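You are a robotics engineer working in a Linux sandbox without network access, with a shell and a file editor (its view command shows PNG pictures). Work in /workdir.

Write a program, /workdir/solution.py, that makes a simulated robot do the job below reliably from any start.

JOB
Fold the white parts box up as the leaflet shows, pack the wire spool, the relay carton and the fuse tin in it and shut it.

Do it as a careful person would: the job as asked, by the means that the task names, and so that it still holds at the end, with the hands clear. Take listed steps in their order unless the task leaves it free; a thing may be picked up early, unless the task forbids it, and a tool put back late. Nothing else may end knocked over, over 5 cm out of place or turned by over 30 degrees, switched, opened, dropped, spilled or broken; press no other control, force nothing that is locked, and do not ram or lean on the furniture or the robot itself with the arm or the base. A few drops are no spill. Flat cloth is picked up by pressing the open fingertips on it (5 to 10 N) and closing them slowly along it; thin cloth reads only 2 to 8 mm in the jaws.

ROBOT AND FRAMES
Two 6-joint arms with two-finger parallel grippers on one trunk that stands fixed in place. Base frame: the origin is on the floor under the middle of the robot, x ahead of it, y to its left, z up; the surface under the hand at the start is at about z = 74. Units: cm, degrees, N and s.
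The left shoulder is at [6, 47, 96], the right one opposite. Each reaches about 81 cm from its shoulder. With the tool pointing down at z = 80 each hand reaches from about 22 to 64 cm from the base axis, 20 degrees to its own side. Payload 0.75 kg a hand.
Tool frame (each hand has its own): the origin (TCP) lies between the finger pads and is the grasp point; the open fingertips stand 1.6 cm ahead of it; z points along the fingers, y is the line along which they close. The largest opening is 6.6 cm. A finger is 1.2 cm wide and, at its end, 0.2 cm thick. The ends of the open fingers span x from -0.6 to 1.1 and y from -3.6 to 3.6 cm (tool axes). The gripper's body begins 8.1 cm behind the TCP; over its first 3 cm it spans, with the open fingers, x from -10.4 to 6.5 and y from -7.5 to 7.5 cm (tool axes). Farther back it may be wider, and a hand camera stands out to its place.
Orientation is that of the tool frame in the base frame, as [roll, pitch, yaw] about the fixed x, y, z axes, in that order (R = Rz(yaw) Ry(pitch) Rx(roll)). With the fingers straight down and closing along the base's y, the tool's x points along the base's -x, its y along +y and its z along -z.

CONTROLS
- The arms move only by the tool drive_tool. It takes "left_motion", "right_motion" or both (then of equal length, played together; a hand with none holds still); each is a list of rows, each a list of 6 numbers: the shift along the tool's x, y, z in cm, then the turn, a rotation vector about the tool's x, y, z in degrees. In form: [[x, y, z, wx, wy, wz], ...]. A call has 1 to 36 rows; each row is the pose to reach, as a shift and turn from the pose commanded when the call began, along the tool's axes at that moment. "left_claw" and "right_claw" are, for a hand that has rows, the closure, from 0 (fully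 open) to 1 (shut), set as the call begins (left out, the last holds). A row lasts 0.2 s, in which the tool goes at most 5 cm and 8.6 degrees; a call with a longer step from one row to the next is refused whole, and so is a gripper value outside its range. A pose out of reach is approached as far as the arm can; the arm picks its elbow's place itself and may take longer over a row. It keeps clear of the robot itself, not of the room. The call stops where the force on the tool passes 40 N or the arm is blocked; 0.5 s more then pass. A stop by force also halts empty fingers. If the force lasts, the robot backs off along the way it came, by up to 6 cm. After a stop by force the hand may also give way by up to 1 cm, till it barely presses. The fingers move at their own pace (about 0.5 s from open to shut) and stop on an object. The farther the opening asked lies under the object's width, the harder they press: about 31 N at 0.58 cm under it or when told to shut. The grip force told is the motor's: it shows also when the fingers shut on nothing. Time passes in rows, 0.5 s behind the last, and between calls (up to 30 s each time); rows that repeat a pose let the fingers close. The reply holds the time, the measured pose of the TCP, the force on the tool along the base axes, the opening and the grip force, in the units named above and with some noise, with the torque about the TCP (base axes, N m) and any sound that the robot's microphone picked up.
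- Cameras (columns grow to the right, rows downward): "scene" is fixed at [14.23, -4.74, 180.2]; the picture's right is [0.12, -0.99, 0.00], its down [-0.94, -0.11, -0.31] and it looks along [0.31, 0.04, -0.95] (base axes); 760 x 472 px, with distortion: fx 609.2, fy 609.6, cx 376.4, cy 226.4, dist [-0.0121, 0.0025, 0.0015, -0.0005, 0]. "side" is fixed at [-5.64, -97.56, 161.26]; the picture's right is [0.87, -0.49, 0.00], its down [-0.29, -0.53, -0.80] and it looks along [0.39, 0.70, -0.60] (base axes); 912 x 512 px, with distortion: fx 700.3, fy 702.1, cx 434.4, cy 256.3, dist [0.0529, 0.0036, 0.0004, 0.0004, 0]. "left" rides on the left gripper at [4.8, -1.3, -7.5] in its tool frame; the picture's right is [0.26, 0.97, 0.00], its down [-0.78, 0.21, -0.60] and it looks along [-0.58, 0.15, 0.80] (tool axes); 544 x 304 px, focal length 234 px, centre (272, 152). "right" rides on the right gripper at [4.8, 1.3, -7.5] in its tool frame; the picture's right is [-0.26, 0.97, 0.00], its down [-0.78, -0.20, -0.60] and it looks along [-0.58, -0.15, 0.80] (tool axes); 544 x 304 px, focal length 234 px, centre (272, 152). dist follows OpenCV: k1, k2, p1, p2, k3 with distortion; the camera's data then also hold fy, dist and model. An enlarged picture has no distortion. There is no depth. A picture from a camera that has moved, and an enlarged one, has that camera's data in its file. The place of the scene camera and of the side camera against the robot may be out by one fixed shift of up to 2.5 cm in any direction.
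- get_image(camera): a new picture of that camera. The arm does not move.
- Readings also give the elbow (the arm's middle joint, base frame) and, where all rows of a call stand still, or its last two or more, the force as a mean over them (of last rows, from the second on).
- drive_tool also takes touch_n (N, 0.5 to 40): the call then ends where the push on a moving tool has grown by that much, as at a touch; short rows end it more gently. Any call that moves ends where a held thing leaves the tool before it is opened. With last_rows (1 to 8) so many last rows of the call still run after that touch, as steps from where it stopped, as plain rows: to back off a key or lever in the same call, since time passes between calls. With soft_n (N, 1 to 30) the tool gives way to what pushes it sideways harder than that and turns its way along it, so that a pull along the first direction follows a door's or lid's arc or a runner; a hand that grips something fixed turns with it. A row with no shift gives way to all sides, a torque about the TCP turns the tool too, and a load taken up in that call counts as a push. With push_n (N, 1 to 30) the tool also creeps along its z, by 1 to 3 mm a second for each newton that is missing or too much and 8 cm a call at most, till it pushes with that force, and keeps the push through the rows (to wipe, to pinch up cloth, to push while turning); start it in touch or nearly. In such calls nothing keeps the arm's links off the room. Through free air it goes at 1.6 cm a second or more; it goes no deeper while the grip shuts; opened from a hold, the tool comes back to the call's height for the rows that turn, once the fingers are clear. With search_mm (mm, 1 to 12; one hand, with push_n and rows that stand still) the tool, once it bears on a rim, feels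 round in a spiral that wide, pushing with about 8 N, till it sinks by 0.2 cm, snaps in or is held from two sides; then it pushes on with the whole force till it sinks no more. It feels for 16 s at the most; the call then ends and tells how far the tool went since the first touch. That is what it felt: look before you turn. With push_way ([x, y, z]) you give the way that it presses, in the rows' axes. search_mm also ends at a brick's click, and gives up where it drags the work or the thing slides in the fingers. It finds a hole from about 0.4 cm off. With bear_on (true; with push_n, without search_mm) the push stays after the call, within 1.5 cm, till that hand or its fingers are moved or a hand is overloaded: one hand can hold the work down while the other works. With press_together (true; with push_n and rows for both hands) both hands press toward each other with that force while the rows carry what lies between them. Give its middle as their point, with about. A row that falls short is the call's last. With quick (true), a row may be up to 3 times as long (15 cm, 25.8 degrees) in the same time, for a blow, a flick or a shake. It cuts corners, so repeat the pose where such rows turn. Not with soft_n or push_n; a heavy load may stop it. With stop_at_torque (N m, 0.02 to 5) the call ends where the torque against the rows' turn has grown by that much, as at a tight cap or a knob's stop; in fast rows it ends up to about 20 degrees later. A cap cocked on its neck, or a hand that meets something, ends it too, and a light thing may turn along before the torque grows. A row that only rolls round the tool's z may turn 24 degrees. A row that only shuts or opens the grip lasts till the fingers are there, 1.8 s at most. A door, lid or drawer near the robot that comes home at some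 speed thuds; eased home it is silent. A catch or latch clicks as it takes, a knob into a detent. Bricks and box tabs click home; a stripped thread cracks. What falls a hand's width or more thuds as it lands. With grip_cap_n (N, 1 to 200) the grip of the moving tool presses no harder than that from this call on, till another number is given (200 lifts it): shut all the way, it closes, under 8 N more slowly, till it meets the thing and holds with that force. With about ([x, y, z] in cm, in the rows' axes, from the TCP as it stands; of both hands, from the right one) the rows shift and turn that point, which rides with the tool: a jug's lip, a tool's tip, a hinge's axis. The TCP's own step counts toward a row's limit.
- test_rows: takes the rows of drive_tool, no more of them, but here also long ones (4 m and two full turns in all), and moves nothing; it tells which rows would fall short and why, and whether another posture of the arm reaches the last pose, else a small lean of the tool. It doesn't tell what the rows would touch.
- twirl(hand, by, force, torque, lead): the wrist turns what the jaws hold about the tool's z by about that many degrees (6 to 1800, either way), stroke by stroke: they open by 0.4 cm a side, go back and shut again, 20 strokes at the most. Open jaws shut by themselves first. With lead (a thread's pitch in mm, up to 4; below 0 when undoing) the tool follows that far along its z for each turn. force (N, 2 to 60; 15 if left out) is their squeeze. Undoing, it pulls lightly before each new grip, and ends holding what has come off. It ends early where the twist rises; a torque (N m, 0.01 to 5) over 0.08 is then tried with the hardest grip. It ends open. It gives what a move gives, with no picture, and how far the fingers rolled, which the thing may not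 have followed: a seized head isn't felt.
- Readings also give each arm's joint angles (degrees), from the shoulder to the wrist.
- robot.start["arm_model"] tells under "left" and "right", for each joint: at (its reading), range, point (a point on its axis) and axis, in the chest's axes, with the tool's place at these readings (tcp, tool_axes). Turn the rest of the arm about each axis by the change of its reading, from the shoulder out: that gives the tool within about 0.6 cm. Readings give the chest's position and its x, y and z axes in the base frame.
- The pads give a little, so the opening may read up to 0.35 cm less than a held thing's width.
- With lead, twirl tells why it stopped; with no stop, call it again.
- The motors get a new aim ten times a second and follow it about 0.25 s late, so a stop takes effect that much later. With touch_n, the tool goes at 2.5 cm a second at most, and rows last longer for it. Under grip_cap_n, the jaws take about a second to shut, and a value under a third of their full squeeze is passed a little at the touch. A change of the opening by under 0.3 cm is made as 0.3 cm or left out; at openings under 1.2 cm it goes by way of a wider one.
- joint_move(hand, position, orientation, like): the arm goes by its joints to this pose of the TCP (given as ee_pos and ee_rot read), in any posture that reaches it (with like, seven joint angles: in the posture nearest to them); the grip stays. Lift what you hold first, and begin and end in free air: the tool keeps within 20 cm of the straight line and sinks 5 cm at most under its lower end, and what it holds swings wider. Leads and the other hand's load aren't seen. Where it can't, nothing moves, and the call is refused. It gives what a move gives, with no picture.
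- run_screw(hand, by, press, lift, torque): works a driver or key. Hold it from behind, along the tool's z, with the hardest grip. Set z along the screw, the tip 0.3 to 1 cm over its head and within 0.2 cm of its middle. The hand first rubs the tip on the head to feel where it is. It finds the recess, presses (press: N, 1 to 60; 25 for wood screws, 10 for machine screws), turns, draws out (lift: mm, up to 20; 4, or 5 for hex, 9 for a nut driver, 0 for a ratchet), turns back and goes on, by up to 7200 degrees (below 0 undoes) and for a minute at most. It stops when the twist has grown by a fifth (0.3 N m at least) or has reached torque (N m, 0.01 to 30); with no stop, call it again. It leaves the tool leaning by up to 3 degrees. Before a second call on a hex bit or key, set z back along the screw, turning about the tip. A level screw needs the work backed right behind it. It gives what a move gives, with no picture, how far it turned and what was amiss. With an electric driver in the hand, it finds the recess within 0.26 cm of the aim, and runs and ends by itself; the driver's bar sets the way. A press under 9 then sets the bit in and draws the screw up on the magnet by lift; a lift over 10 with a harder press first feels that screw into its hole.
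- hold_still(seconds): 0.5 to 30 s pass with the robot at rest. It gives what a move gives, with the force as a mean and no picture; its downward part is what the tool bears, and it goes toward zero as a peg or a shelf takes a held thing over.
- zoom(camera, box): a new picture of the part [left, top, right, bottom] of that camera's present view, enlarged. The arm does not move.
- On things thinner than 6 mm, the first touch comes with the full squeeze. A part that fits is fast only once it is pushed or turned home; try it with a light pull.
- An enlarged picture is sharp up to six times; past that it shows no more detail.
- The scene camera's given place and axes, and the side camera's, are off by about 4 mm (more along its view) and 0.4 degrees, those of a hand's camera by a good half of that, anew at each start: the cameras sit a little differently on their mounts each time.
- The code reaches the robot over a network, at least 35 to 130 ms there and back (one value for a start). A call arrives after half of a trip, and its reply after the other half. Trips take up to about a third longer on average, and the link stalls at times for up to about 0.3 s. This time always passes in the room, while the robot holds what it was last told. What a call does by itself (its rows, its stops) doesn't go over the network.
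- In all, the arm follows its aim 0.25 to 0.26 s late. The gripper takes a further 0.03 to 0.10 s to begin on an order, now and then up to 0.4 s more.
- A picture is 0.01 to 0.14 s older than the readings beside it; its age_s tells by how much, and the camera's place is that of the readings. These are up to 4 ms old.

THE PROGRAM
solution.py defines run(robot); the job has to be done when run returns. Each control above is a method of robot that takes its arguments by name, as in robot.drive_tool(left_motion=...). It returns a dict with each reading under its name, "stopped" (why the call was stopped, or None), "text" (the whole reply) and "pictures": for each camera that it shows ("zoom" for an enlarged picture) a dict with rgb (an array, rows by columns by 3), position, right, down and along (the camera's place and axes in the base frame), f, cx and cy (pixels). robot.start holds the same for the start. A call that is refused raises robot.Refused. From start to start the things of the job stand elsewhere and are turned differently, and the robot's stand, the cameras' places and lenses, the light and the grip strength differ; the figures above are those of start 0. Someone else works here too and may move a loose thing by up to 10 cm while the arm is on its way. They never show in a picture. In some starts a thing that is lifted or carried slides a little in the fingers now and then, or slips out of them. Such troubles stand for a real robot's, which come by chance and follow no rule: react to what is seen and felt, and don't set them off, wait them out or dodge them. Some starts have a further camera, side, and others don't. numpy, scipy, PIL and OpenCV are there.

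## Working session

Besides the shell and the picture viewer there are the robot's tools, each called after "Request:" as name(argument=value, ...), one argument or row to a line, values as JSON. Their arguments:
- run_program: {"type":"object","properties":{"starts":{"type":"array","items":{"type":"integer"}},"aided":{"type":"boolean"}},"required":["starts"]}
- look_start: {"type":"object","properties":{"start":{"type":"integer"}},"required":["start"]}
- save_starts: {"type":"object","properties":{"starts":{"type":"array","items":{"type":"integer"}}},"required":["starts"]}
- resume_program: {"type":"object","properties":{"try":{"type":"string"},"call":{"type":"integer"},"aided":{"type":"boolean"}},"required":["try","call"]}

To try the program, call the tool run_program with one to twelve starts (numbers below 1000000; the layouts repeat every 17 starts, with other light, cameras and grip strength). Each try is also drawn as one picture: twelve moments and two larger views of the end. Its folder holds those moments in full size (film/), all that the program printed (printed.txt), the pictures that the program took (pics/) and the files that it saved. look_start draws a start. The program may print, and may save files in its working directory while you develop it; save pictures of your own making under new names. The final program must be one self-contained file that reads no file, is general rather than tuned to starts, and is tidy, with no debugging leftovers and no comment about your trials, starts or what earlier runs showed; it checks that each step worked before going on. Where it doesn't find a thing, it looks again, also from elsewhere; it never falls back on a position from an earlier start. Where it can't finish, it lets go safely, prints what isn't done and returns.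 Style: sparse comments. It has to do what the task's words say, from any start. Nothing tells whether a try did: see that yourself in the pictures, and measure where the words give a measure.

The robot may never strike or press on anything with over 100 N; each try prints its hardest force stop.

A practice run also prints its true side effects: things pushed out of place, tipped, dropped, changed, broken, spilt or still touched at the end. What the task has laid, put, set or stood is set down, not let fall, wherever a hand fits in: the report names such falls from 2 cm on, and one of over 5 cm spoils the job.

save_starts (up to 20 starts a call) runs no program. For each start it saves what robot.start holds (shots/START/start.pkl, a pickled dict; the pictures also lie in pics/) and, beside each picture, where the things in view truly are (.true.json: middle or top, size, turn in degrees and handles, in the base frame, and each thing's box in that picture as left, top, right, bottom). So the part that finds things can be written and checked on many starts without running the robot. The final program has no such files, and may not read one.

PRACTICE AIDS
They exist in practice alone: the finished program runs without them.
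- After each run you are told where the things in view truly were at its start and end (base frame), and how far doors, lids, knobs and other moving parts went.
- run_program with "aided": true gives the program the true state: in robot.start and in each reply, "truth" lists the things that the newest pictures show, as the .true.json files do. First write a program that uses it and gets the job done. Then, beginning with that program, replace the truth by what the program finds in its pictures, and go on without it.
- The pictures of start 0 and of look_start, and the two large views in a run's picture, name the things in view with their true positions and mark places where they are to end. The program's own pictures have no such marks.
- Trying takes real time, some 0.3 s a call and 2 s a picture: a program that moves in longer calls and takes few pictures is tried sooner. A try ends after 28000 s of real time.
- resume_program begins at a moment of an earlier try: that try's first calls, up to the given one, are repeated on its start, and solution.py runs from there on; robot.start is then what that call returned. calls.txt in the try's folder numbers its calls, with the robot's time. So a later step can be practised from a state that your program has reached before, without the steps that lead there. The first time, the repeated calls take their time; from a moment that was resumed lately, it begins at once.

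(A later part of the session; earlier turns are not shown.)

```bash
cd /workdir; cat src/a_core.py src/b_see.py
```

```text
"""Folds a roll-end mailer box with two arms, packs three things in it and shuts it."""
import re

import cv2
import numpy as np
from numpy.linalg import inv, norm
from scipy.ndimage import map_coordinates
from scipy.optimize import least_squares
from scipy.spatial import ConvexHull
from scipy.spatial.transform import Rotation

TABLE = 74.0
JAWS = 6.6
X, Y, Z = np.eye(3)


class Failed(Exception):
    pass


# ---------------------------------------------------------------- poses

def unit(v):
    return np.asarray(v, float) / norm(v)


def sin(deg):
    return np.sin(np.radians(deg))


def cos(deg):
    return np.cos(np.radians(deg))


def ray(deg):
    return np.array([cos(deg), sin(deg)])


def rot(axis, deg):
    return cv2.Rodrigues(unit(axis) * np.radians(deg))[0]


def rotvec(R):
    return Rotation.from_matrix(R).as_rotvec(degrees=True)


def pose(R, p):
    M = np.eye(4)
    M[:3, :3], M[:3, 3] = R, p
    return M


def shift(x, y, z):
    return pose(np.eye(3), [x, y, z])


def about(p, axis, deg):
    R = rot(axis, deg)
    return pose(R, p - R @ p)


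def apply(M, points):
    return np.asarray(points, float) @ M[:3, :3].T + M[:3, 3]


def blend(A, B, t):
    turn = Rotation.from_rotvec(rotvec(A[:3, :3].T @ B[:3, :3]) * t, degrees=True).as_matrix()
    return pose(A[:3, :3] @ turn, A[:3, 3] * (1 - t) + B[:3, 3] * t)


def hand(point, fingers, jaws):
    """Fingertip pose; the hand's camera lies on the side jaws x fingers."""
    z = unit(fingers)
    y = unit(jaws - z * (z @ jaws))
    return pose(np.column_stack([np.cross(y, z), y, z]), point)


def nudged(M, by):
    return M @ pose(cv2.Rodrigues(np.radians(by[3:]))[0], by[:3])


def fit(misses, start, doubt, scale):
    """Least squares in which misses beyond scale count little and each value is held near zero by its doubt."""
    def residuals(values):
        m = misses(values)
        return np.r_[np.sign(m) * scale * np.sqrt(np.log1p((m / scale) ** 2)), values / doubt]

    return least_squares(residuals, start, x_scale=doubt, ftol=1e-4, max_nfev=15).x


def ramp(a, b, step):
    return np.linspace(a, b, int(np.ceil(abs(b - a) / step)) + 1)


# ---------------------------------------------------------------- arms

TIP = shift(0, 0, 1.6)
UNTIP = shift(0, 0, -1.6)
UPPER, ELBOW_SET, FORE, WRIST = 30.0, 5.95, 30.0, 19.97 + 1.6
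LOW = np.array([-172, -100, 17, -172, -102, -172])
HIGH = np.array([172, 68, 170, 172, 122, 172])
STIFF = np.array([1.5, 4.8, 4.2, 0.4, 0.9, 0.25])  # N m per degree
PLAY = np.array([0.22, 0.58, 0.48, 0.17, 0.15, 0.24])  # degrees


class Arm:
    """Poses are true fingertip poses; offsets, sag, friction and load are fed forward."""

    def __init__(self, name, reading):
        self.name = name
        self.side = 1 if name == "left" else -1
        self.sign = np.array([-1, 1, 1, -1, 1, -1]) if name == "left" else np.ones(6)
        self.shoulder = np.array([6, 47.0 * self.side, 96])
        self.base = np.eye(4)
        self.offset = np.zeros(6)
        self.bias = np.zeros(6)
        self.take(reading)
        self.resume()

    def take(self, reading):
        angles = np.array(reading[self.name + "_joint angles"])[[0, 1, 3, 4, 5, 6]]
        R = Rotation.from_euler("xyz", reading[self.name + "_ee_rot"], degrees=True).as_matrix()
        self.read = pose(R, reading[self.name + "_ee_pos"])
        fine = self.ik(self.base @ self.read @ TIP, angles)
        self.joints = fine if fine is not None and np.abs(fine - angles).max() < 0.3 else angles
        self.force = np.array(reading[self.name + "_ft_force"])
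        self.opening = reading[self.name + "_opening"]
        self.squeeze = reading[self.name + "_gripper_force"]

    def stay(self):
        """After a stop the robot holds the arm where it is."""
        self.command = self.chain(self.joints - self.sag(self.joints)[0])[0] @ UNTIP

    def resume(self):
        self.stay()
        self.recalibrated()
        self.load = np.zeros(6)
        self.way = np.zeros(6)

    def recalibrated(self):
        self.goal = self.tip()
        self.aim = self.joints + self.offset

    def chain(self, q):
        """The fingertips' pose and the joints' points and axes, as the robot reckons them."""
        a = q * self.sign
        R1 = rot(Z, a[0])
        R2 = R1 @ rot(Y, a[1])
        R3 = R2 @ rot(Y, a[2])
        R4 = R3 @ rot(Z, a[3])
        R5 = R4 @ rot(Y, a[4])
        elbow = self.shoulder + R2 @ [ELBOW_SET, 0, UPPER]
        wrist = elbow + R3[:, 2] * FORE
        points = np.array([self.shoulder, self.shoulder, elbow, wrist, wrist, wrist])
        axes = np.array([Z, R2[:, 1], R3[:, 1], R4[:, 2], R5[:, 1], R5[:, 2]]) * self.sign[:, None]
        return pose(R5 @ rot(Z, a[5]), wrist + R5[:, 2] * WRIST), points, axes

    def fk(self, q):
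        return self.base @ self.chain(q)[0]

    def ik(self, M, near=None):
        """The joints for M nearest to the given ones; with none given, the wrist bends the usual way."""
        M = inv(self.base) @ M
        w = M[:3, 3] - M[:3, 2] * WRIST - self.shoulder
        upper = np.hypot(UPPER, ELBOW_SET)
        c = (w @ w - upper ** 2 - FORE ** 2) / (2 * upper * FORE)
        if abs(c) > 1:
            return None
        bend, kink = np.arccos(c), np.arctan2(ELBOW_SET, UPPER)
        lift = np.arctan2(np.hypot(w[0], w[1]), w[2]) - np.arctan2(FORE * np.sin(bend), upper + FORE * c)
        a = np.degrees([np.arctan2(w[1], w[0]), lift - kink, bend + kink])
        W = (rot(Z, a[0]) @ rot(Y, a[1] + a[2])).T @ M[:3, :3]
        options = []
        for s in (1, -1):
            b = np.degrees([np.arctan2(s * W[1, 2], s * W[0, 2]), s * np.arccos(np.clip(W[2, 2], -1, 1)),
                            np.arctan2(s * W[2, 1], -s * W[2, 0])])
            q = np.r_[a, b] * self.sign
            if near is None:
                return q
            q[[3, 5]] += 360 * np.round((near - q)[[3, 5]] / 360)
            options.append(q)
        return min(options, key=lambda q: np.abs(q - near).sum())

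    def posture(self, M):
        q = self.ik(M)
        return q if self.allows(q, 2) else None

    def allows(self, q, margin=0):
        return q is not None and (q - self.offset > LOW + margin).all() and (q - self.offset < HIGH - margin).all()

    def room(self, way):
        """The least distance in degrees from a joint's limit or a straight wrist along the way."""
        q, least = self.posture(way[0]), np.inf
        for M in way:
            q = None if q is None else self.ik(M, q)
            if q is None:
                return -np.inf
            least = min(least, (q - self.offset - LOW).min(), (HIGH - q + self.offset).min(), q[4] - 12)
        return least

    def tip(self):
        return self.fk(self.joints + self.offset)

    def sag(self, q):
        M, p, axes = self.chain(q)
        masses = [((p[1] + p[2]) / 2, 0.9, 1), ((p[2] + p[3]) / 2, 0.8, 2),
                  (p[3] + M[:3, 2] * 4, 0.25, 4), (apply(M, [-2.5, 0, -13.6]), 0.6, 5)]
        g = np.array([sum(np.cross(c - p[j], -0.0981 * m * Z) @ axes[j] for c, m, k in masses if k >= j)
                      for j in range(6)])
        return g * [0, 0.13, 0.16, 0.7, 0.4, 0] + [0, 0.35, 0, 0, 0, 0], PLAY + [0, 0.08 * (g[1] - 6), 0, 0, 0, 0]

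    def order(self, M, load):
        """The pose to command next so that the fingertips come to M and exert the wrench load."""
        q = self.ik(M, self.aim)
        if not self.allows(q):
            raise Failed(f"the {self.name} hand cannot reach {M[:3, 3].round(1)}")
        _, p, axes = self.chain(q)
        torque = ((np.cross(M[:3, 3] - p, load[:3]) + load[3:]) * axes).sum(1) / 100
        aim = q + torque / STIFF
        self.way = np.clip(self.way + (aim - self.aim) / 0.12, -1, 1)
        self.aim, self.goal, self.load = aim, M, load
        sag, play = self.sag(q)
        return self.chain(aim - self.offset - sag - self.bias + play * self.way)[0] @ UNTIP


def pressing(M, force, finger=0.0):
    """A waypoint that presses down on the table, with the fingertip at finger along the jaws."""
    push = -force * Z
    return M, np.r_[push, np.cross(M[:3, 1] * finger, push)]


class Rig:
    def __init__(self, robot):
        self.robot = robot
        self.arms = [Arm(name, robot.start) for name in ("left", "right")]
        self.text = ""
        self.carrying = False

    def call(self, control, **arguments):
        reply = getattr(self.robot, control)(**arguments)
        if "left_ee_pos" in reply:
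            for arm in self.arms:
                arm.take(reply)
        self.text = reply["text"]
        return reply

    def place(self, arm, M):
        """Goes to M by the joints, which also fixes the commanded pose."""
        arm.aim = arm.posture(M)
        arm.way = np.sign(arm.aim - arm.joints - arm.offset)
        command = arm.order(M, np.zeros(6))
        like = np.insert(arm.aim, 2, 0)
        angles = Rotation.from_matrix(command[:3, :3]).as_euler("xyz", degrees=True)
        self.call("joint_move", hand=arm.name, position=command[:3, 3].tolist(), orientation=angles.tolist(),
                  like=like.tolist())
        arm.command = command

    def rows(self, arm, way, step, turn):
        commands = []
        for point in way:
            M, load = point if isinstance(point, tuple) else (point, np.zeros(6))
            A, before = arm.goal, arm.load
            n = int(max(norm(M[:3, 3] - A[:3, 3]) / step,
                        norm(rotvec(A[:3, :3].T @ M[:3, :3])) / turn) + 0.999) or 1
            for t in np.arange(1, n + 1) / n:
                C = arm.order(blend(A, M, t), before + (load - before) * t)
                last = commands[-1] if commands else arm.command
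                k = int(max(norm(C[:3, 3] - last[:3, 3]) / 4.9,
                            norm(rotvec(last[:3, :3].T @ C[:3, :3])) / 8.5)) + 1
                commands += [blend(last, C, (i + 1) / k) for i in range(k)]
        return commands

    def move(self, ways, opening=None, cap=None, step=3.0, turn=6.0, **more):
        """Leads the arms through their waypoints together."""
        plans = {arm: self.rows(arm, way, step, turn) for arm, way in ways.items()}
        count, first = max(len(plan) for plan in plans.values()), 0
        while first < count:
            arguments = dict(more) if cap is None else dict(more, grip_cap_n=cap)
            for arm, plan in plans.items():
                part = (plan + plan[-1:] * count)[first:min(first + 36, count)]
                steps = [inv(arm.command) @ C for C in part]
                arguments[arm.name + "_motion"] = [[*S[:3, 3].tolist(), *rotvec(S[:3, :3]).tolist()] for S in steps]
                arm.command = part[-1]
                if opening is not None and arm in ways:
                    arguments[arm.name + "_claw"] = float(np.clip(1 - opening / JAWS, 0, 1))
            reply = self.call("drive_tool", **arguments)
            stopped = reply["stopped"] or ("out of reach" if "out of reach" in reply["text"] else None)
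            row = re.search(r"row (\d+)", stopped or "")
            if row and "left the tool" in stopped and not self.carrying:
                first += min(int(row[1]), len(part))
                for arm in self.arms:
                    plans.setdefault(arm, [arm.command])
                    arm.stay()
                count = max(count, first + 1)
            elif stopped:
                for arm in self.arms:
                    arm.resume()
                raise Failed(f"the move was stopped: {stopped}")
            else:
                first += 36

    def travel(self, arm, M, opening=None):
        """Goes straight to M through free air, turning the hand the way its joints allow."""
        first, last = arm.ik(arm.goal, arm.aim), arm.posture(M)
        if last is None:
            raise Failed(f"the {arm.name} hand cannot reach {M[:3, 3].round(1)}")
        way = []
        for t in ramp(0, 1, 10 / max(np.abs(last - first).max(), 1))[1:]:
            W = arm.fk(first + (last - first) * t)
            straight = pose(W[:3, :3], arm.goal[:3, 3] * (1 - t) + M[:3, 3] * t)
            way.append(straight if arm.allows(arm.ik(straight, first + (last - first) * t), 1) else W)
        self.move({arm: way}, opening, step=4.0, turn=7.0)
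        arm.bias += 0.4 * np.clip(arm.joints + arm.offset - arm.aim, -0.6, 0.6)


# ---------------------------------------------------------------- the box
# Box frame: origin on the table under the middle of the base, y towards the lid, x towards the robot.
# It is left-handed when the lid lies to the left, so that one choreography serves both cases.

CARD = 0.3
BLANK = {  # panel: parent, a point of its hinge, its outline for x > 0 (None: no cut between two corners)
    "base": (None, None, [(8.65, -7.65), None, (8.65, 7.66)]),
    "side": ("base", (8.65, 0), [(8.65, -7.4), None, (14, -7.4), (14, 7.4), None, (8.65, 7.4)]),
    "front ear": ("side", (0, -7.32), [(9, -7.4), (9, -13.35), (12.8, -13.35), (13.8, -11.3), (13.8, -7.4)]),
    "back ear": ("side", (0, 7.32), [(13.8, 7.4), (13.8, 11.3), (12.8, 13.35), (9, 13.35), (9, 7.4)]),
    "front wall": ("base", (0, -7.65), [(8.82, -12.96), (8.82, -7.65)]),
    "wall top": ("front wall", (0, -12.96), [(8.4, -13.64), None, (8.4, -12.96)]),
    "inner wall": ("wall top", (0, -13.64), [(0, -18.85), (2.9, -18.85), (3.05, -19.15), (6.25, -19.15), (6.4, -18.85),
                                             (8.1, -18.85), (8.4, -13.64)]),
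    "back wall": ("base", (0, 7.66), [(8.68, 7.66), (8.68, 12.96)]),
    "lid": ("back wall", (0, 12.96), [(8.3, 12.96), None, (8.3, 27.26)]),
    "wing": ("lid", (8.21, 0), [(8.3, 13.1), None, (8.9, 13.9), (10, 14.5), (11.6, 16.5), (12.7, 18.7), (12.7, 25),
                                (8.3, 26.7)]),
    "flap": ("lid", (0, 27.26), [(7.75, 27.26), (6.6, 31.85), (0, 31.85)]),
}
PAIRED = ("side", "front ear", "back ear", "wing")


class Panel:
    """One stiff piece of the blank; paired ones are named (kind, +1 or -1) for the near and the far one."""

    def __init__(self, kind, x):
        parent, hinge, outline = BLANK[kind]
        self.name = (kind, x) if x else kind
        self.parent = (parent, x) if parent in PAIRED else parent
        self.hinge = None if hinge is None else np.array([hinge[0] * (x or 1), hinge[1], CARD / 2])
        corners, points, normals = [], [], []
        for s in [x] if x else (1, -1):
            corners += [(s * c[0], c[1]) for c in outline if c]
            for a, b in zip(outline, outline[1:]):
                if a and b:
                    along = np.subtract(b, a)
                    for t in np.arange(0.35, norm(along) - 0.3, 0.5):
                        points.append(np.r_[(a + unit(along) * t) * [s, 1], CARD / 2])
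                        normals.append(unit([s * along[1], -along[0], 0]))
        self.points, self.normals = np.reshape(points, (-1, 3)), np.reshape(normals, (-1, 3))
        self.bounds = ConvexHull(corners).equations


PANELS = [Panel(kind, x) for kind in BLANK for x in ((1, -1) if kind in PAIRED else (0,))]


def placed(angles):
    """Where each panel is carried from its flat place."""
    moves = {"base": np.eye(4)}
    for panel in PANELS[1:]:
        axis = np.cross(panel.hinge * [1, 1, 0], Z)
        moves[panel.name] = moves[panel.parent] @ about(panel.hinge, axis, angles.get(panel.name, 0))
    return moves


def cut_edges(angles, eye, names=None):
    """Points on the cut edges seen from eye, with a step along the edge and a step outwards from each."""
    moves, parts = placed(angles), []
    for panel in PANELS:
        if names is None or panel.name in names:
            M = moves[panel.name]
            face = M[:3, 2] * np.sign((eye - apply(M, Z * CARD / 2)) @ M[:3, 2]) * CARD / 2
            points, out = apply(M, panel.points) + face, panel.normals @ M[:3, :3].T
            parts.append(np.stack([points, points + 0.1 * np.cross(M[:3, 2], out), points + 0.1 * out], 1))
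    edges = np.concatenate(parts)
    seen = np.ones(len(edges), bool)
    for panel in PANELS:
        back = inv(moves[panel.name]) 
        p, e = apply(back, edges[:, 0]) - Z * CARD / 2, apply(back, eye) - Z * CARD / 2
        crossing = p[:, :2] + (e[:2] - p[:, :2]) * (p[:, 2] / (p[:, 2] - e[2] + 1e-9))[:, None]
        inside = (crossing @ panel.bounds[:, :2].T + panel.bounds[:, 2] < 0.15).all(1)
        seen &= ~(inside & (p[:, 2] * e[2] < 0))
    return edges[seen]


def moved(box, x, y, turn):
    return pose(rot(Z, turn) @ box[:3, :3], box[:3, 3] + [x, y, 0])


# ---------------------------------------------------------------- pictures

def camera_of(picture):
    return pose(np.column_stack([picture["right"], picture["down"], picture["along"]]), picture["position"])


def sample(image, at):
    return map_coordinates(image, [at[..., 1], at[..., 0]], order=1, mode="nearest")


class View:
    """A picture with its camera's pose. Card is told from wood and from its own cut edges by its blue."""

    def __init__(self, picture, camera):
        self.camera = camera
        self.f, self.centre = picture["f"], np.array([picture["cx"], picture["cy"]]) - 0.5
        rgb = np.ascontiguousarray(picture["rgb"])
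        if "dist" in picture:
            K = [np.array([[self.f, 0, self.centre[0]], [0, fy, self.centre[1]], [0, 0, 1]])
                 for fy in (picture.get("fy", self.f), self.f)]
            rgb = cv2.undistort(rgb, K[0], np.array(picture["dist"], float), None, K[1])
        self.rgb = rgb.astype(np.float32)
        smooth = cv2.GaussianBlur(self.rgb, (0, 0), 1)
        bright = smooth.max(2) / np.percentile(smooth.max(2), 95)
        tint = smooth[..., 2] / (smooth[..., 0] + 1)
        grey = tint > 0.95 * np.percentile(tint[bright > 0.9], 80)
        dark = ((bright < 0.27) | (grey & (bright < 0.5))).astype(np.uint8)
        dark = cv2.morphologyEx(dark, cv2.MORPH_OPEN, np.ones((6, 6), np.uint8))
        self.clear = cv2.distanceTransform(np.pad(1 - dark[1:-1, 1:-1], 1), cv2.DIST_L2, 3)
        self.blue = np.sqrt(self.rgb[..., 2] / np.percentile(smooth[..., 2], 95))
        self.sharp = cv2.GaussianBlur(self.blue ** 2, (0, 0), 0.7)
        self.slopes = {}

    def project(self, points, camera=None):
        camera = self.camera if camera is None else camera
        d = (points - camera[:3, 3]) @ camera[:3, :3]
        return self.centre + self.f * d[..., :2] / np.maximum(d[..., 2:], 0.1)

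    def ground(self, pixels, height):
        rays = np.c_[(np.reshape(pixels, (-1, 2)) - self.centre) / self.f, np.ones(np.size(pixels) // 2)] @ self.camera[:3, :3].T
        return self.camera[:3, 3] + rays * ((TABLE + height - self.camera[2, 3]) / rays[:, 2:])

    def scale(self, point):
        """Pixels to the centimetre."""
        return self.f / norm(point - self.camera[:3, 3])

    def edges(self, box, angles, names=None):
        return cut_edges(angles, apply(inv(box), self.camera[:3, 3]), names)

    def lines(self, box, edges):
        """Where the edge points fall in the picture, and their outward normals there."""
        at, along, out = self.project(apply(box, edges)).transpose(1, 0, 2)
        normals = (along - at)[:, ::-1] * [1, -1]
        normals *= np.sign(((out - at) * normals).sum(1))[:, None] / (norm(normals, axis=1)[:, None] + 1e-9)
        return at, normals

    def contrast(self, at, normals, blur):
        """How sharply the picture darkens outwards at these places, from -1 to 1; 0 near the robot's dark parts."""
        if blur not in self.slopes:
            smooth = cv2.GaussianBlur(self.blue, (0, 0), blur)
            slope = np.stack(np.gradient(smooth)[::-1], -1) * -2.5 * np.hypot(blur, 0.8) / 0.15
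            slope /= np.sqrt(1 + (slope ** 2).sum(-1, keepdims=True))
            self.slopes[blur] = slope * (self.clear > 1.5 * blur + 1)[..., None]
        slope = self.slopes[blur]
        u, v = (np.clip(at[..., k] + 0.5, 0, slope.shape[1 - k] - 1).astype(int) for k in (0, 1))
        s = slope[v, u]
        return s[..., 0] * normals[:, 0] + s[..., 1] * normals[:, 1] - 0.7 * np.abs(s[..., 0] * normals[:, 1] - s[..., 1] * normals[:, 0])

    def search(self, box, angles, reach, turn, step):
        """The best-fitting pose of the box within reach and turn of the given one."""
        edges = self.edges(box, angles)
        edges = edges[::max(int(step / 0.3), 1)]
        shifts = np.array([[x, y, 0] for x in ramp(-reach, reach, step) for y in ramp(-reach, reach, step)])
        blur = max(round(0.7 * step * self.scale(box[:3, 3]), 1), 0.8)
        best = []
        for angle in ramp(-turn, turn, step * 3.5):
            turned = moved(box, 0, 0, angle)
            at = self.project(apply(turned, edges[:, 0]) + shifts[:, None])
            scores = self.contrast(at, self.lines(turned, edges)[1], blur).sum(1)
            best.append((scores.max(), *shifts[scores.argmax(), :2], angle))
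        return moved(box, *max(best)[1:])

    def steps(self, frame, edges, radius):
        """The edge points, the steepest step within radius pixels of each, and the normals there."""
        at, normals = self.lines(frame, edges)
        offsets = np.arange(-radius - 1, radius + 1.1, 0.5)
        profile = sample(self.sharp, at[:, None] + normals[:, None] * offsets[:, None])
        drop = profile[:, :-2] - profile[:, 2:]
        k = drop[:, 1:-1].argmax(1) + 1
        a, b, c = (drop[np.arange(len(k)), k + i] for i in (-1, 0, 1))
        found = at + normals * (offsets[k + 1] + 0.25 * (a - c) / np.minimum(a - 2 * b + c, -1e-6))[:, None]
        good = b >= np.maximum(np.maximum(a, c), 0.01)
        return edges[good, 0], found[good], normals[good]

    def match(self, box, edges, radius):
        points, found, normals = self.steps(box, edges, radius)
        good = self.contrast(found, normals, 0.8) > 0.3
        return points[good], found[good], normals[good]

    def misses(self, matches, box, camera=None):
        points, found, normals = matches
        return ((self.project(apply(box, points), camera) - found) * normals).sum(1)

    def support(self, box, edges):
        """The share of the unhidden edge points that show, and their number."""
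        count = (sample(self.clear, self.lines(box, edges)[0]) > 2.2).sum()
        return len(self.match(box, edges, 1.5)[0]) / max(count, 1), count

    def refine(self, box, angles, radii=(3, 2)):
        edges = self.edges(box, angles)
        for radius in radii:
            matches = self.match(box, edges, radius)
            box = moved(box, *fit(lambda v: self.misses(matches, moved(box, *v)), np.zeros(3), np.ones(3), 0.7))
        return box

    def align(self, box, reach):
        """Moves the camera until the flat blank fits; returns the matches."""
        edges = self.edges(box, {})
        for radius in [r for r in (20, 14, 8, 5, 3, 2) if r <= reach]:
            matches = self.match(box, edges, radius)
            by = fit(lambda v: self.misses(matches, box, nudged(self.camera, v)), np.zeros(6), np.full(6, 2.0), radius / 6 + 0.3)
            self.camera = nudged(self.camera, by)
        return self.match(box, edges, 2)
```

```bash
cd /workdir; cat src/c_fold.py
```

```text
# ---------------------------------------------------------------- moving about the box

GRIPPER = np.array([(0, 0, -5.5, 2.8), (-0.5, -6, -10.2, 2), (-0.5, 6, -10.2, 2), (5.3, 0, -9.6, 2), (-8.8, 0, -13.1, 2.6),
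                    (0, 0, -17, 3), (0, 0, -21.5, 4)])  # balls: x, y, z, radius


def clearance(M):
    """How far the gripper keeps from the robot's stand and the side wall, and from where the leaflet may lean."""
    x, y, z = apply(M, GRIPPER[:, :3]).T
    fixed = np.minimum(np.hypot(np.maximum(x - 17, 0), np.maximum(z - 83.3, 0)), 60.5 - y)
    return (fixed - GRIPPER[:, 3]).min(), (61 + 0.35 * (z - TABLE) - x - GRIPPER[:, 3]).min()


def upright(arm, points, jaws):
    """The steepest hand that reaches all the points; its pose at the first."""
    out = unit((np.mean(points, axis=0) - arm.shoulder) * [1, 1, 0])
    for lean in range(0, 50, 3):
        fingers = out * sin(lean) - Z * cos(lean)
        if all(arm.posture(hand(p + Z * up, fingers, jaws)) is not None for p in points for up in (0, 8)):
            return hand(points[0], fingers, jaws)
    raise Failed(f"the {arm.name} hand cannot reach {np.round(points[0], 1)}")


def parked(arm):
    return hand([26, 46 * arm.side, TABLE + 28], -Z, Y)


class Bench:
    """The two hands at the box. The front hand is the one at its front wall, the rear hand the one at its lid."""

    def __init__(self, robot):
        self.rig = Rig(robot)
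        self.eyes = Eyes(self.rig)
        self.box, self.angles = np.eye(4), {panel.name: 0.0 for panel in PANELS}
        self.front, self.rear = self.rig.arms

    def set_box(self, M):
        lid_left = M[1, 1] > 0
        self.box = M @ np.diag([-1 if lid_left else 1, 1, 1, 1])
        self.front, self.rear = self.rig.arms[::-1] if lid_left else self.rig.arms

    def station(self, x, y):
        """The box square to the robot, y off the middle towards the front hand."""
        return pose(np.diag([-1, self.rear.side, 1]), [x, y * self.front.side, TABLE])

    def world(self, M):
        return self.box @ M @ np.diag([1, np.sign(np.linalg.det(self.box)), 1, 1])

    def way(self, vector):
        return self.box[:3, :3] @ vector

    def go(self, arm, way, **options):
        self.rig.move({arm: way}, **options)

    def wait(self, seconds):
        self.rig.call("hold_still", seconds=seconds)

    def rise(self, arm, height, opening=None):
        M = arm.goal
        if M[2, 3] < TABLE + height - 0.5:
            self.go(arm, [M, shift(0, 0, TABLE + height - M[2, 3]) @ M], opening=opening)

    def come(self, arm, M, height=9.0, opening=None):
        """Brings the hand over M."""
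        self.rise(arm, height)
        self.rig.travel(arm, shift(0, 0, max(TABLE + height - M[2, 3], 0)) @ M, opening)

    def park(self, arm):
        self.come(arm, parked(arm), 12, JAWS)

    def hold(self, arm, x, y, lean=30.0, z=CARD, force=15, gap=JAWS):
        """Presses the card down with two open fingertips, the hand leaning away from the other one."""
        away = 1 if arm is self.rear else -1
        M = self.world(hand([x, y, z + 0.55 * sin(lean)], [0, -away * sin(lean), -cos(lean)], -away * X))
        if norm(M - arm.goal) < 6:
            self.let_go(arm, 1.5)
        else:
            self.come(arm, M, 9, gap)
        self.go(arm, [shift(0, 0, 1.2) @ M], opening=gap, step=1.5)
        self.go(arm, [M, pressing(M, force / 2), pressing(M, force)], step=1.5)

    def let_go(self, arm, height):
        M = arm.tip()
        self.go(arm, [M, M, shift(0, 0, height) @ M])

    def across(self, y, z, roll, x=0.0):
        """A hand whose jaws close in the y-z plane; a positive roll points its fingers towards the lid."""
        return self.world(hand([x, y, z], [0, sin(roll), -cos(roll)], [0, -cos(roll), -sin(roll)]))

    def look(self, *names):
        """Finds the box's pose anew, and the angles of the named hinges."""
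        self.wait(0.5)
        views = [self.eyes.hand(arm) for arm in self.rig.arms] + [self.eyes.scene(apply(self.box, [0, 6, 0]), 50)]
        dev_look(self, views, names)


# ---------------------------------------------------------------- folding

class Folding(Bench):
    def drag(self, target):
        """Slides the blank to the target pose under the fingertips of both hands."""
        start = self.box
        turn = rotvec(target[:3, :3] @ start[:3, :3].T)[2]
        stages = [moved(start, *(target - start)[:2, 3] * t, turn * t) for t in ramp(0, 1, 0.1)]
        holds = {}
        for arm, spot in ((self.front, (0, -10, CARD)), (self.rear, (0, 20, CARD))):
            points = [apply(B, spot) for B in stages]
            holds[arm] = upright(arm, points, np.cross(Z, points[0] - arm.shoulder))
            self.come(arm, holds[arm], 8, opening=0)
        self.look()
        if norm(self.box - start) > 1:
            return
        self.rig.move({arm: [shift(0, 0, 1) @ M, M, pressing(M, 10), pressing(M, 10)] for arm, M in holds.items()}, step=1.5)
        ways = {}
        for arm, M in holds.items():
            spot = apply(inv(start), arm.tip()[:3, 3])
            points = np.array([apply(B, spot) for B in stages])
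            ways[arm] = [(pose(M[:3, :3], p), np.r_[4.0 * unit(d + 1e-9) - 10 * Z, 0, 0, 0])
                         for p, d in zip(points[1:], np.diff(points, axis=0))]
        self.rig.move(ways, step=1.0)
        self.rig.move({arm: [pressing(arm.tip(), 4), arm.tip(), shift(0, 0, 8) @ arm.tip()] for arm in holds})
        self.box = target
        self.look()

    def raise_panel(self, arm, name, hinge, out, width, facing, goal=None, least_lean=0):
        """Picks a flat panel's edge up and, with a goal, bends the panel over to that angle.

        One fingertip stands on the card inside the hinge while the other takes the edge and the hand
        rolls inwards. The crease keeps part of that, so the next stroke takes the edge higher on the pad."""
        hinge, along = np.array([*hinge, 0.0]), np.cross(out, Z)
        own = np.sign(along @ (apply(inv(self.box), arm.shoulder) - hinge))
        gap = min(width + 1.3, JAWS)
        span = gap - 0.45
        foot = np.array([width - span, CARD])

        def face(angle, radius=width):
            return np.array([radius * cos(angle) + 0.15 * sin(angle), 0.15 + radius * sin(angle) - 0.15 * cos(angle)])

        def fingers(middle, roll):
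            down = (out * sin(roll) - Z * cos(roll)) * cos(lean) - along * own * sin(lean)
            p = hinge + out * middle[0] + Z * (middle[1] + 0.55 * sin(lean))
            return self.world(hand(p, down, (out * cos(roll) + Z * sin(roll)) * facing))

        def standing(roll, gap, force=0, push=0):
            M = fingers(foot + ray(roll) * gap / 2, roll)
            load = pressing(M, force, -gap / 2 * np.sign(M[:3, 1] @ self.way(out)))[1]
            return (M, load - np.r_[push * self.way(out), 0, 0, 0]) if force else M

        for lean in range(least_lean, 32, 2):
            if arm.room([shift(0, 0, z) @ standing(-3, gap) for z in (9, -0.5)] + [standing(44, 6)]) > 3:
                break
        self.come(arm, standing(-2.8, gap), 9, gap)
        self.go(arm, [shift(0, 0, 3) @ standing(-2.8, gap)])
        self.look(name)
        for stroke in range(6):
            if self.angles[name] > 15:
                break
            level, roll, push = (-2, 38, 3) if stroke else (-2.8, 28, 6)
            self.go(arm, [shift(0, 0, 0.6) @ standing(level, gap)] + [standing(level, gap, f) for f in (0, 10, 20, 20)], step=1.5)
            self.go(arm, [standing(r, span, 20, min(2 * (r - level), push)) for r in ramp(level, 1.5, 0.35)], opening=width - 0.35, cap=12)
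            self.go(arm, [standing(r, span - r * 0.012, 20, push) for r in ramp(2, roll, 2)])
            if DEBUG: show(self, f'rolled lean {lean}', arm)
            self.wait(3)
            self.go(arm, [standing(roll, gap, 4)] * 2, opening=gap)
            self.go(arm, [shift(0, 0, 0.3) @ standing(r, gap) for r in ramp(roll, 0, 6)])
            self.look(name)
        else:
            raise Failed(f"the {name} could not be picked up")
        if goal is None:
            return
        way = [fingers(foot + [gap / 2, 0.3], 0)]
        for a in ramp(12, goal, 6):
            pad = face(a) - [0, 1.1] if a < 90 else face(a, width - 1.1) + [0.1 * (sin(a) - 1), 0]
            pad[1] = max(pad[1], 0.25)
            way.append((fingers(pad - [gap / 2, 0], 0), np.r_[self.way(Z * cos(a) - out * sin(a)) * a * 0.018, 0, 0, 0]))
        self.go(arm, way)
        self.wait(10)
        if DEBUG: show(self, 'swept', arm)
        back = [M for M, _ in way[:0:-1]][:int((goal - 70) / 6)]
        self.go(arm, back + [shift(0, 0, 4) @ back[-1]])
        self.angles[name] = 0.57 * goal
        self.look(name)

    def fold_ear(self, arm, name, goal=148):
        """Takes an ear by its upper edge and turns it about its hinge."""
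        x, y = name[1], 1 if name[0] == "back ear" else -1

        def held(angle, facing=None):
            radial = np.array([-x * sin(angle), y * cos(angle), 0])
            return self.world(hand([8.65 * x, 7.32 * y, 3.6] + radial * 3.4, -Z, np.cross(Z, radial) * (facing or way_round)))

        way_round = max((1, -1), key=lambda f: arm.room([held(a, f) for a in ramp(0, goal, 20)]))
        self.come(arm, held(0), 9, 4.0)
        self.look(name)
        first = self.angles[name]
        self.go(arm, [shift(0, 0, 4) @ held(first), shift(*self.way(X) * x * 0.5) @ held(first)])
        self.go(arm, [held(first)] * 7, opening=0, cap=15)
        if DEBUG: show(self, 'ear taken', arm)
        self.go(arm, [held(a) for a in ramp(first, goal, 6)], turn=7)
        self.wait(10)
        if DEBUG: show(self, 'ear bent', arm)
        self.go(arm, [held(a) for a in ramp(goal, 90, 6)], turn=7)
        self.go(arm, [held(90)] * 2 + [shift(0, 0, 5) @ held(90)], opening=2.5)
        self.angles[name] = 0.59 * goal
        self.go(arm, [arm.goal] * 2, opening=JAWS)
        self.look(name)

    def roll_front(self):
        """Lifts the front wall by its raised end, rolls the inner wall over and clamps the two together."""
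        arm, x = self.front, -4.5

        def arc(angle):
            return np.array([-7.65, 0]) + max(9.6 - angle * 0.02, 8.9) * np.array([-cos(angle), sin(angle)])

        def rolled(angle):
            return np.array([-7.68 + 4.0 * sin(angle) - 0.15 * cos(angle), 6.1 + 4.0 * cos(angle) + 0.15 * sin(angle)])

        def inner(point, roll, gap, push=(0, 0)):
            M = self.across(*(point - ray(roll) * gap / 2), roll, x)
            force = self.way([0, *push])
            return M, np.r_[force, np.cross(apply(self.box, [x, *point]) - M[:3, 3], force)]

        self.rise(arm, 5)
        self.go(arm, [self.across(-21.5, 5, 35, x), self.across(-21, 1.0, 35, x)], opening=0, cap=200)
        self.go(arm, [self.across(y, 0.6, 35, x) for y in (-19.5, -17.4)] + [inner(arc(a), 35, 0) for a in ramp(10, 45, 5)], step=1.0)
        self.go(arm, [arm.goal] * 3, opening=JAWS)
        self.go(arm, [inner(arc(a), 35, JAWS, (2, 0)) for a in ramp(68, 106, 4)])
        if DEBUG: show(self, 'front up', arm, ['side'])
        self.go(arm, [inner(rolled(a), np.interp(a, (50, 110), (35, 0)), JAWS, (1, -5)) for a in ramp(50, 110, 3)])
        if DEBUG: show(self, 'front over', arm, ['side'])
        self.go(arm, [inner(rolled(a), 0, 4.3, (0, -5)) for a in (114, 118, 122, 126)], opening=4.3)
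        way = [self.across(np.interp(t, (0, 1), (-6.4, -7.35)), np.interp(t, (0, 1), (3.4, 1.3)), 0, x) for t in ramp(0, 1, 0.1)]
        self.go(arm, [pressing(M, 4) for M in way], opening=0, cap=12)
        self.go(arm, [pressing(way[-1], 3)] * 4, opening=0, cap=200)
        if DEBUG: show(self, 'clamped', arm, ['side'])

    def press_front(self):
        """Presses the rolled edge down while the clamp eases, so that the tabs click home."""
        arm = self.rear
        M = self.world(hand([6.0, -7.15, 5.8], [-0.25, -0.45, -1], -X))
        self.let_go(arm, 9)
        self.come(arm, M, 9, 0)
        self.go(arm, [shift(0, 0, 1) @ M, M] + [pressing(M, f) for f in (10, 20, 28, 28)], step=1.0)
        self.go(self.front, [(self.front.goal, self.front.load)] * 4, opening=1.6)
        if DEBUG: show(self, 'pressed', arm, ['side'])
        self.let_go(arm, 4)
        self.angles.update({"front wall": 90, "wall top": 82, "inner wall": 98, ("side", 1): 89, ("side", -1): 89,
                            ("front ear", 1): 90, ("front ear", -1): 90})

    def slide(self, target):
        """Slides the tray to the target pose by its front wall."""
        arm = self.front
        M = self.across(-7.33, 2.5, 0, -4.5)
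        self.go(arm, [M] * 6, opening=0, cap=200)
        self.go(arm, [pressing(M, 3), pressing(target @ inv(self.box) @ M, 3)], step=1.0, turn=2)
        self.box = target
        self.go(arm, [arm.goal] * 3 + [shift(0, 0, 6) @ arm.goal], opening=3)

    def under(self, y, z, lean=50):
        """The rear hand leaning back, with the upper corners of its fingertips at (y, z)."""
        return self.world(hand([0, y + 0.55 * cos(lean), z - 0.55 * sin(lean)], [0, -sin(lean), -cos(lean)], -X))

    def raise_back(self):
        """Gets under the raised flap and swings the lid up until the back wall stands."""
        arm = self.rear
        self.come(arm, self.under(33.5, 1.1), 8, 3)
        way = [self.under(33.5, 1.1), self.under(30.8, 1.1)]
        for a in ramp(4, 100, 4):
            way.append(self.under(*([7.66, 0] + np.interp(a, (4, 40, 100), (23.1, 21.5, 19)) * ray(a))))
        self.go(arm, way, step=1.5)
        self.wait(10)
        if DEBUG: show(self, 'back up', arm, ['side'])
        self.go(arm, way[:9:-1] + [shift(*self.way(Y) * 4) @ way[10]])
        self.angles["back wall"] = 43
        self.look("back wall", "lid", "flap")

    def fold_wing(self, x, goal=150):
        """Takes the wing on side x by its end and turns it about its hinge."""
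        arm, wall, lid = self.rear, self.angles["back wall"], self.angles["lid"]

        def held(angle, wall, facing=None, back=0):
            along, normal = np.r_[0, ray(wall + lid)], np.r_[0, ray(wall + lid + 90)]
            radial = x * X * cos(angle) + normal * sin(angle)
            tilt = np.interp(angle, (30, 130), (4, 25))
            fingers = -along * cos(tilt) - radial * sin(tilt)
            point = np.r_[8.21 * x, [7.66, 0.15] + 5.3 * ray(wall)] + along * 10.9 + radial * 3.1
            return self.world(hand(point - fingers * back, fingers, np.cross(along, radial) * (facing or way_round)))

        def path(steep, facing=None):
            return [held(0, w, facing) for w in ramp(wall, steep, 5)] + [held(a, steep, facing) for a in ramp(0, goal, 6)]

        steep, way_round = max(((w, f) for w in (55, 65, 75) for f in (1, -1)),
                               key=lambda c: arm.room([held(0, wall, c[1], 5)] + path(*c)))
        self.come(arm, held(0, wall, back=5), 20, 5)
        self.go(arm, [held(0, wall, back=5), held(0, wall)], step=1.5)
        self.go(arm, [held(0, wall)] * 7, opening=0, cap=20)
        if DEBUG: show(self, f'wing taken {steep} {way_round}', arm, ['side'])
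        self.go(arm, path(steep), turn=7)
        self.wait(10)
        self.go(arm, [held(a, steep) for a in ramp(goal, 90, 6)] + [held(90, w) for w in ramp(steep, wall, 5)], turn=7)
        self.go(arm, [held(90, wall)] * 2 + [held(90, wall, back=10)], opening=2.5)
        self.angles["wing", x] = 0.58 * goal
        self.look("back wall", "lid", "flap", ("wing", x))

    def fold_flap(self, goal=112):
        """Takes the flap and lays the lid back while turning the flap up."""
        arm, wall, lid = self.rear, self.angles["back wall"], self.angles["lid"]
        slope = wall + lid + self.angles["flap"]

        def held(wall, lid, slope, back=0):
            point = [7.66, 0.15] + 5.3 * ray(wall) + 14.3 * ray(wall + lid) + (3.0 + back) * ray(slope)
            return self.across(*point, slope - 90)

        self.come(arm, held(wall, lid, slope, 5), 20, 5)
        self.go(arm, [held(wall, lid, slope, 5), held(wall, lid, slope)], step=1.5)
        self.go(arm, [arm.goal] * 7, opening=0, cap=20)
        if DEBUG: show(self, 'flap taken', arm, ['side'])
        self.go(arm, [held(wall * (1 - t), lid * (1 - t), slope + (goal - slope) * t) for t in ramp(0, 1, 0.06)])
        self.wait(10)
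        self.go(arm, [held(0, 0, a) for a in ramp(goal, 75, 6)])
        self.go(arm, [arm.goal] * 2 + [held(0, 0, 75, 6)], opening=4)
        self.angles.update({"back wall": 0, "lid": 0, "flap": 0.58 * goal})
        self.look("back wall", "flap")

    def crease(self, arm, name, hinge, out, goal, start):
        """Pushes an upright panel over with one fingertip and holds it there."""
        hinge = np.array([*hinge, 0.15])

        def pushing(angle, facing=None):
            normal = out * sin(angle) - Z * cos(angle)
            point = hinge + 3.4 * (out * cos(angle) + Z * sin(angle)) + 0.15 * normal
            return self.world(hand(point - out * 1.2, -Z, out * (facing or way_round))), np.r_[self.way(normal) * -3, 0, 0, 0]

        way_round = max((1, -1), key=lambda f: arm.room([pushing(a, f)[0] for a in (start, goal)]))
        self.come(arm, pushing(start)[0], 9, 5)
        self.go(arm, [pushing(start)[0]], step=1.5)
        self.go(arm, [pushing(start)[0]] * 2 + [pushing(a) for a in ramp(start, goal, 5)], opening=2.4)
        self.wait(10)
        if DEBUG: show(self, 'creased', arm, ['side'])
        way = [pushing(a)[0] for a in ramp(goal, start, 6)]
        self.go(arm, way + [shift(0, 0, 6) @ way[-1]], opening=5)
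        self.angles[name] = 0.59 * goal
        self.look(name)

    def lift_lid(self):
        """Lifts the lid by its flap, so that it stays off the table."""
        arm, flap = self.rear, self.angles["flap"] + 4

        def held(wall):
            return self.across(*([7.66, 0.15] + 19.6 * ray(wall) + 3.0 * ray(wall + flap)), wall + flap - 90)

        self.come(arm, held(0), 9, 4)
        self.go(arm, [held(0) @ shift(0, 0, -4), held(0)], step=1.5)
        self.go(arm, [arm.goal] * 7, opening=0, cap=20)
        self.go(arm, [held(a) for a in ramp(0, 56, 4)])
        self.wait(8)
        self.go(arm, [held(a) for a in ramp(56, 20, 4)])
        self.go(arm, [arm.goal] * 3 + [arm.goal @ shift(0, 0, -5)], opening=4)
        self.angles["back wall"] = 16
        self.look("back wall", "lid", "flap")

    def on_lid(self, wall, lid, radius):
        """The rear hand's fingertips on the outside of the lid."""
        slope = wall + lid
        point = [7.66, 0.15] + 5.3 * ray(wall) + radius * ray(slope)
        point += ray(slope - 90) * (0.15 + 0.55 * abs(sin(slope - 130)))
        return self.world(hand([0, *point], [0, -sin(50), -cos(50)], -X))

    def on_flap(self, lid, flap, radius):
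        """The front hand's fingertips on the outside of the flap."""
        slope = 90 + lid + flap
        point = [7.66, 5.45] + 14.3 * ray(90 + lid) + radius * ray(slope)
        point += ray(slope - 90) * (0.15 + 0.55 * abs(sin(slope - 220)))
        return self.world(hand([0, *point], [0, sin(40), -cos(40)], X))

    def close_lid(self):
        """The rear hand swings the lid over and down while the front hand tucks the flap in."""
        front, rear = self.front, self.rear
        self.hold(front, 0, -7.3, 40, 5.65, 15, 3)
        self.come(rear, self.under(31, 1.4), 14, 3)
        way = [self.under(31, 1.4), self.under(25.8, 1.4)]
        for a in ramp(8, 70, 4):
            way.append(self.under(*([7.66, 0] + np.interp(a, (8, 45, 70), (18.2, 17.5, 14.5)) * ray(a))))
        way += [self.on_lid(w, 10, r) for w, r in zip(ramp(70, 90, 4), np.linspace(9, 7, 6))]
        self.go(rear, way + [self.on_lid(90, a, 7) for a in ramp(12, 56, 3.5)], step=1.5)
        if DEBUG: show(self, 'closing', rear, ['side'])
        self.go(front, [shift(*self.way(by)) @ front.tip() for by in ([0, 0, 0], [0, 0, 0.6], [0, -4, 2], [0, -4, 7])])
        self.angles.update({"back wall": 90, "lid": 51})
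        self.look("lid", "flap")
        self.go(front, [self.on_flap(56, a, 3.2) for a in ramp(45, 108, 5)])
        if DEBUG: show(self, 'flap pushed', front, ['side'])
        part = ramp(56, 78, 1.5)
        self.rig.move({rear: [self.on_lid(90, a, 7) for a in part],
                       front: [self.on_flap(a, np.interp(a, (70, 78), (108, 102)), np.interp(a, (56, 78), (3.2, 1.6))) for a in part]})
        if DEBUG: show(self, 'tucked', front, ['side'])
        self.go(front, [shift(*self.way([0, -4, 3])) @ front.goal])
        self.go(rear, [self.on_lid(90, a, 7) for a in ramp(78, 90, 2)] + [pressing(self.on_lid(90, 90, 7), 2)] * 3)
        if DEBUG: show(self, 'pressed', rear, ['side'])
        self.wait(10)
        self.let_go(rear, 12)
        self.angles.update({"lid": 90, "flap": 90})
        self.look("lid")
```

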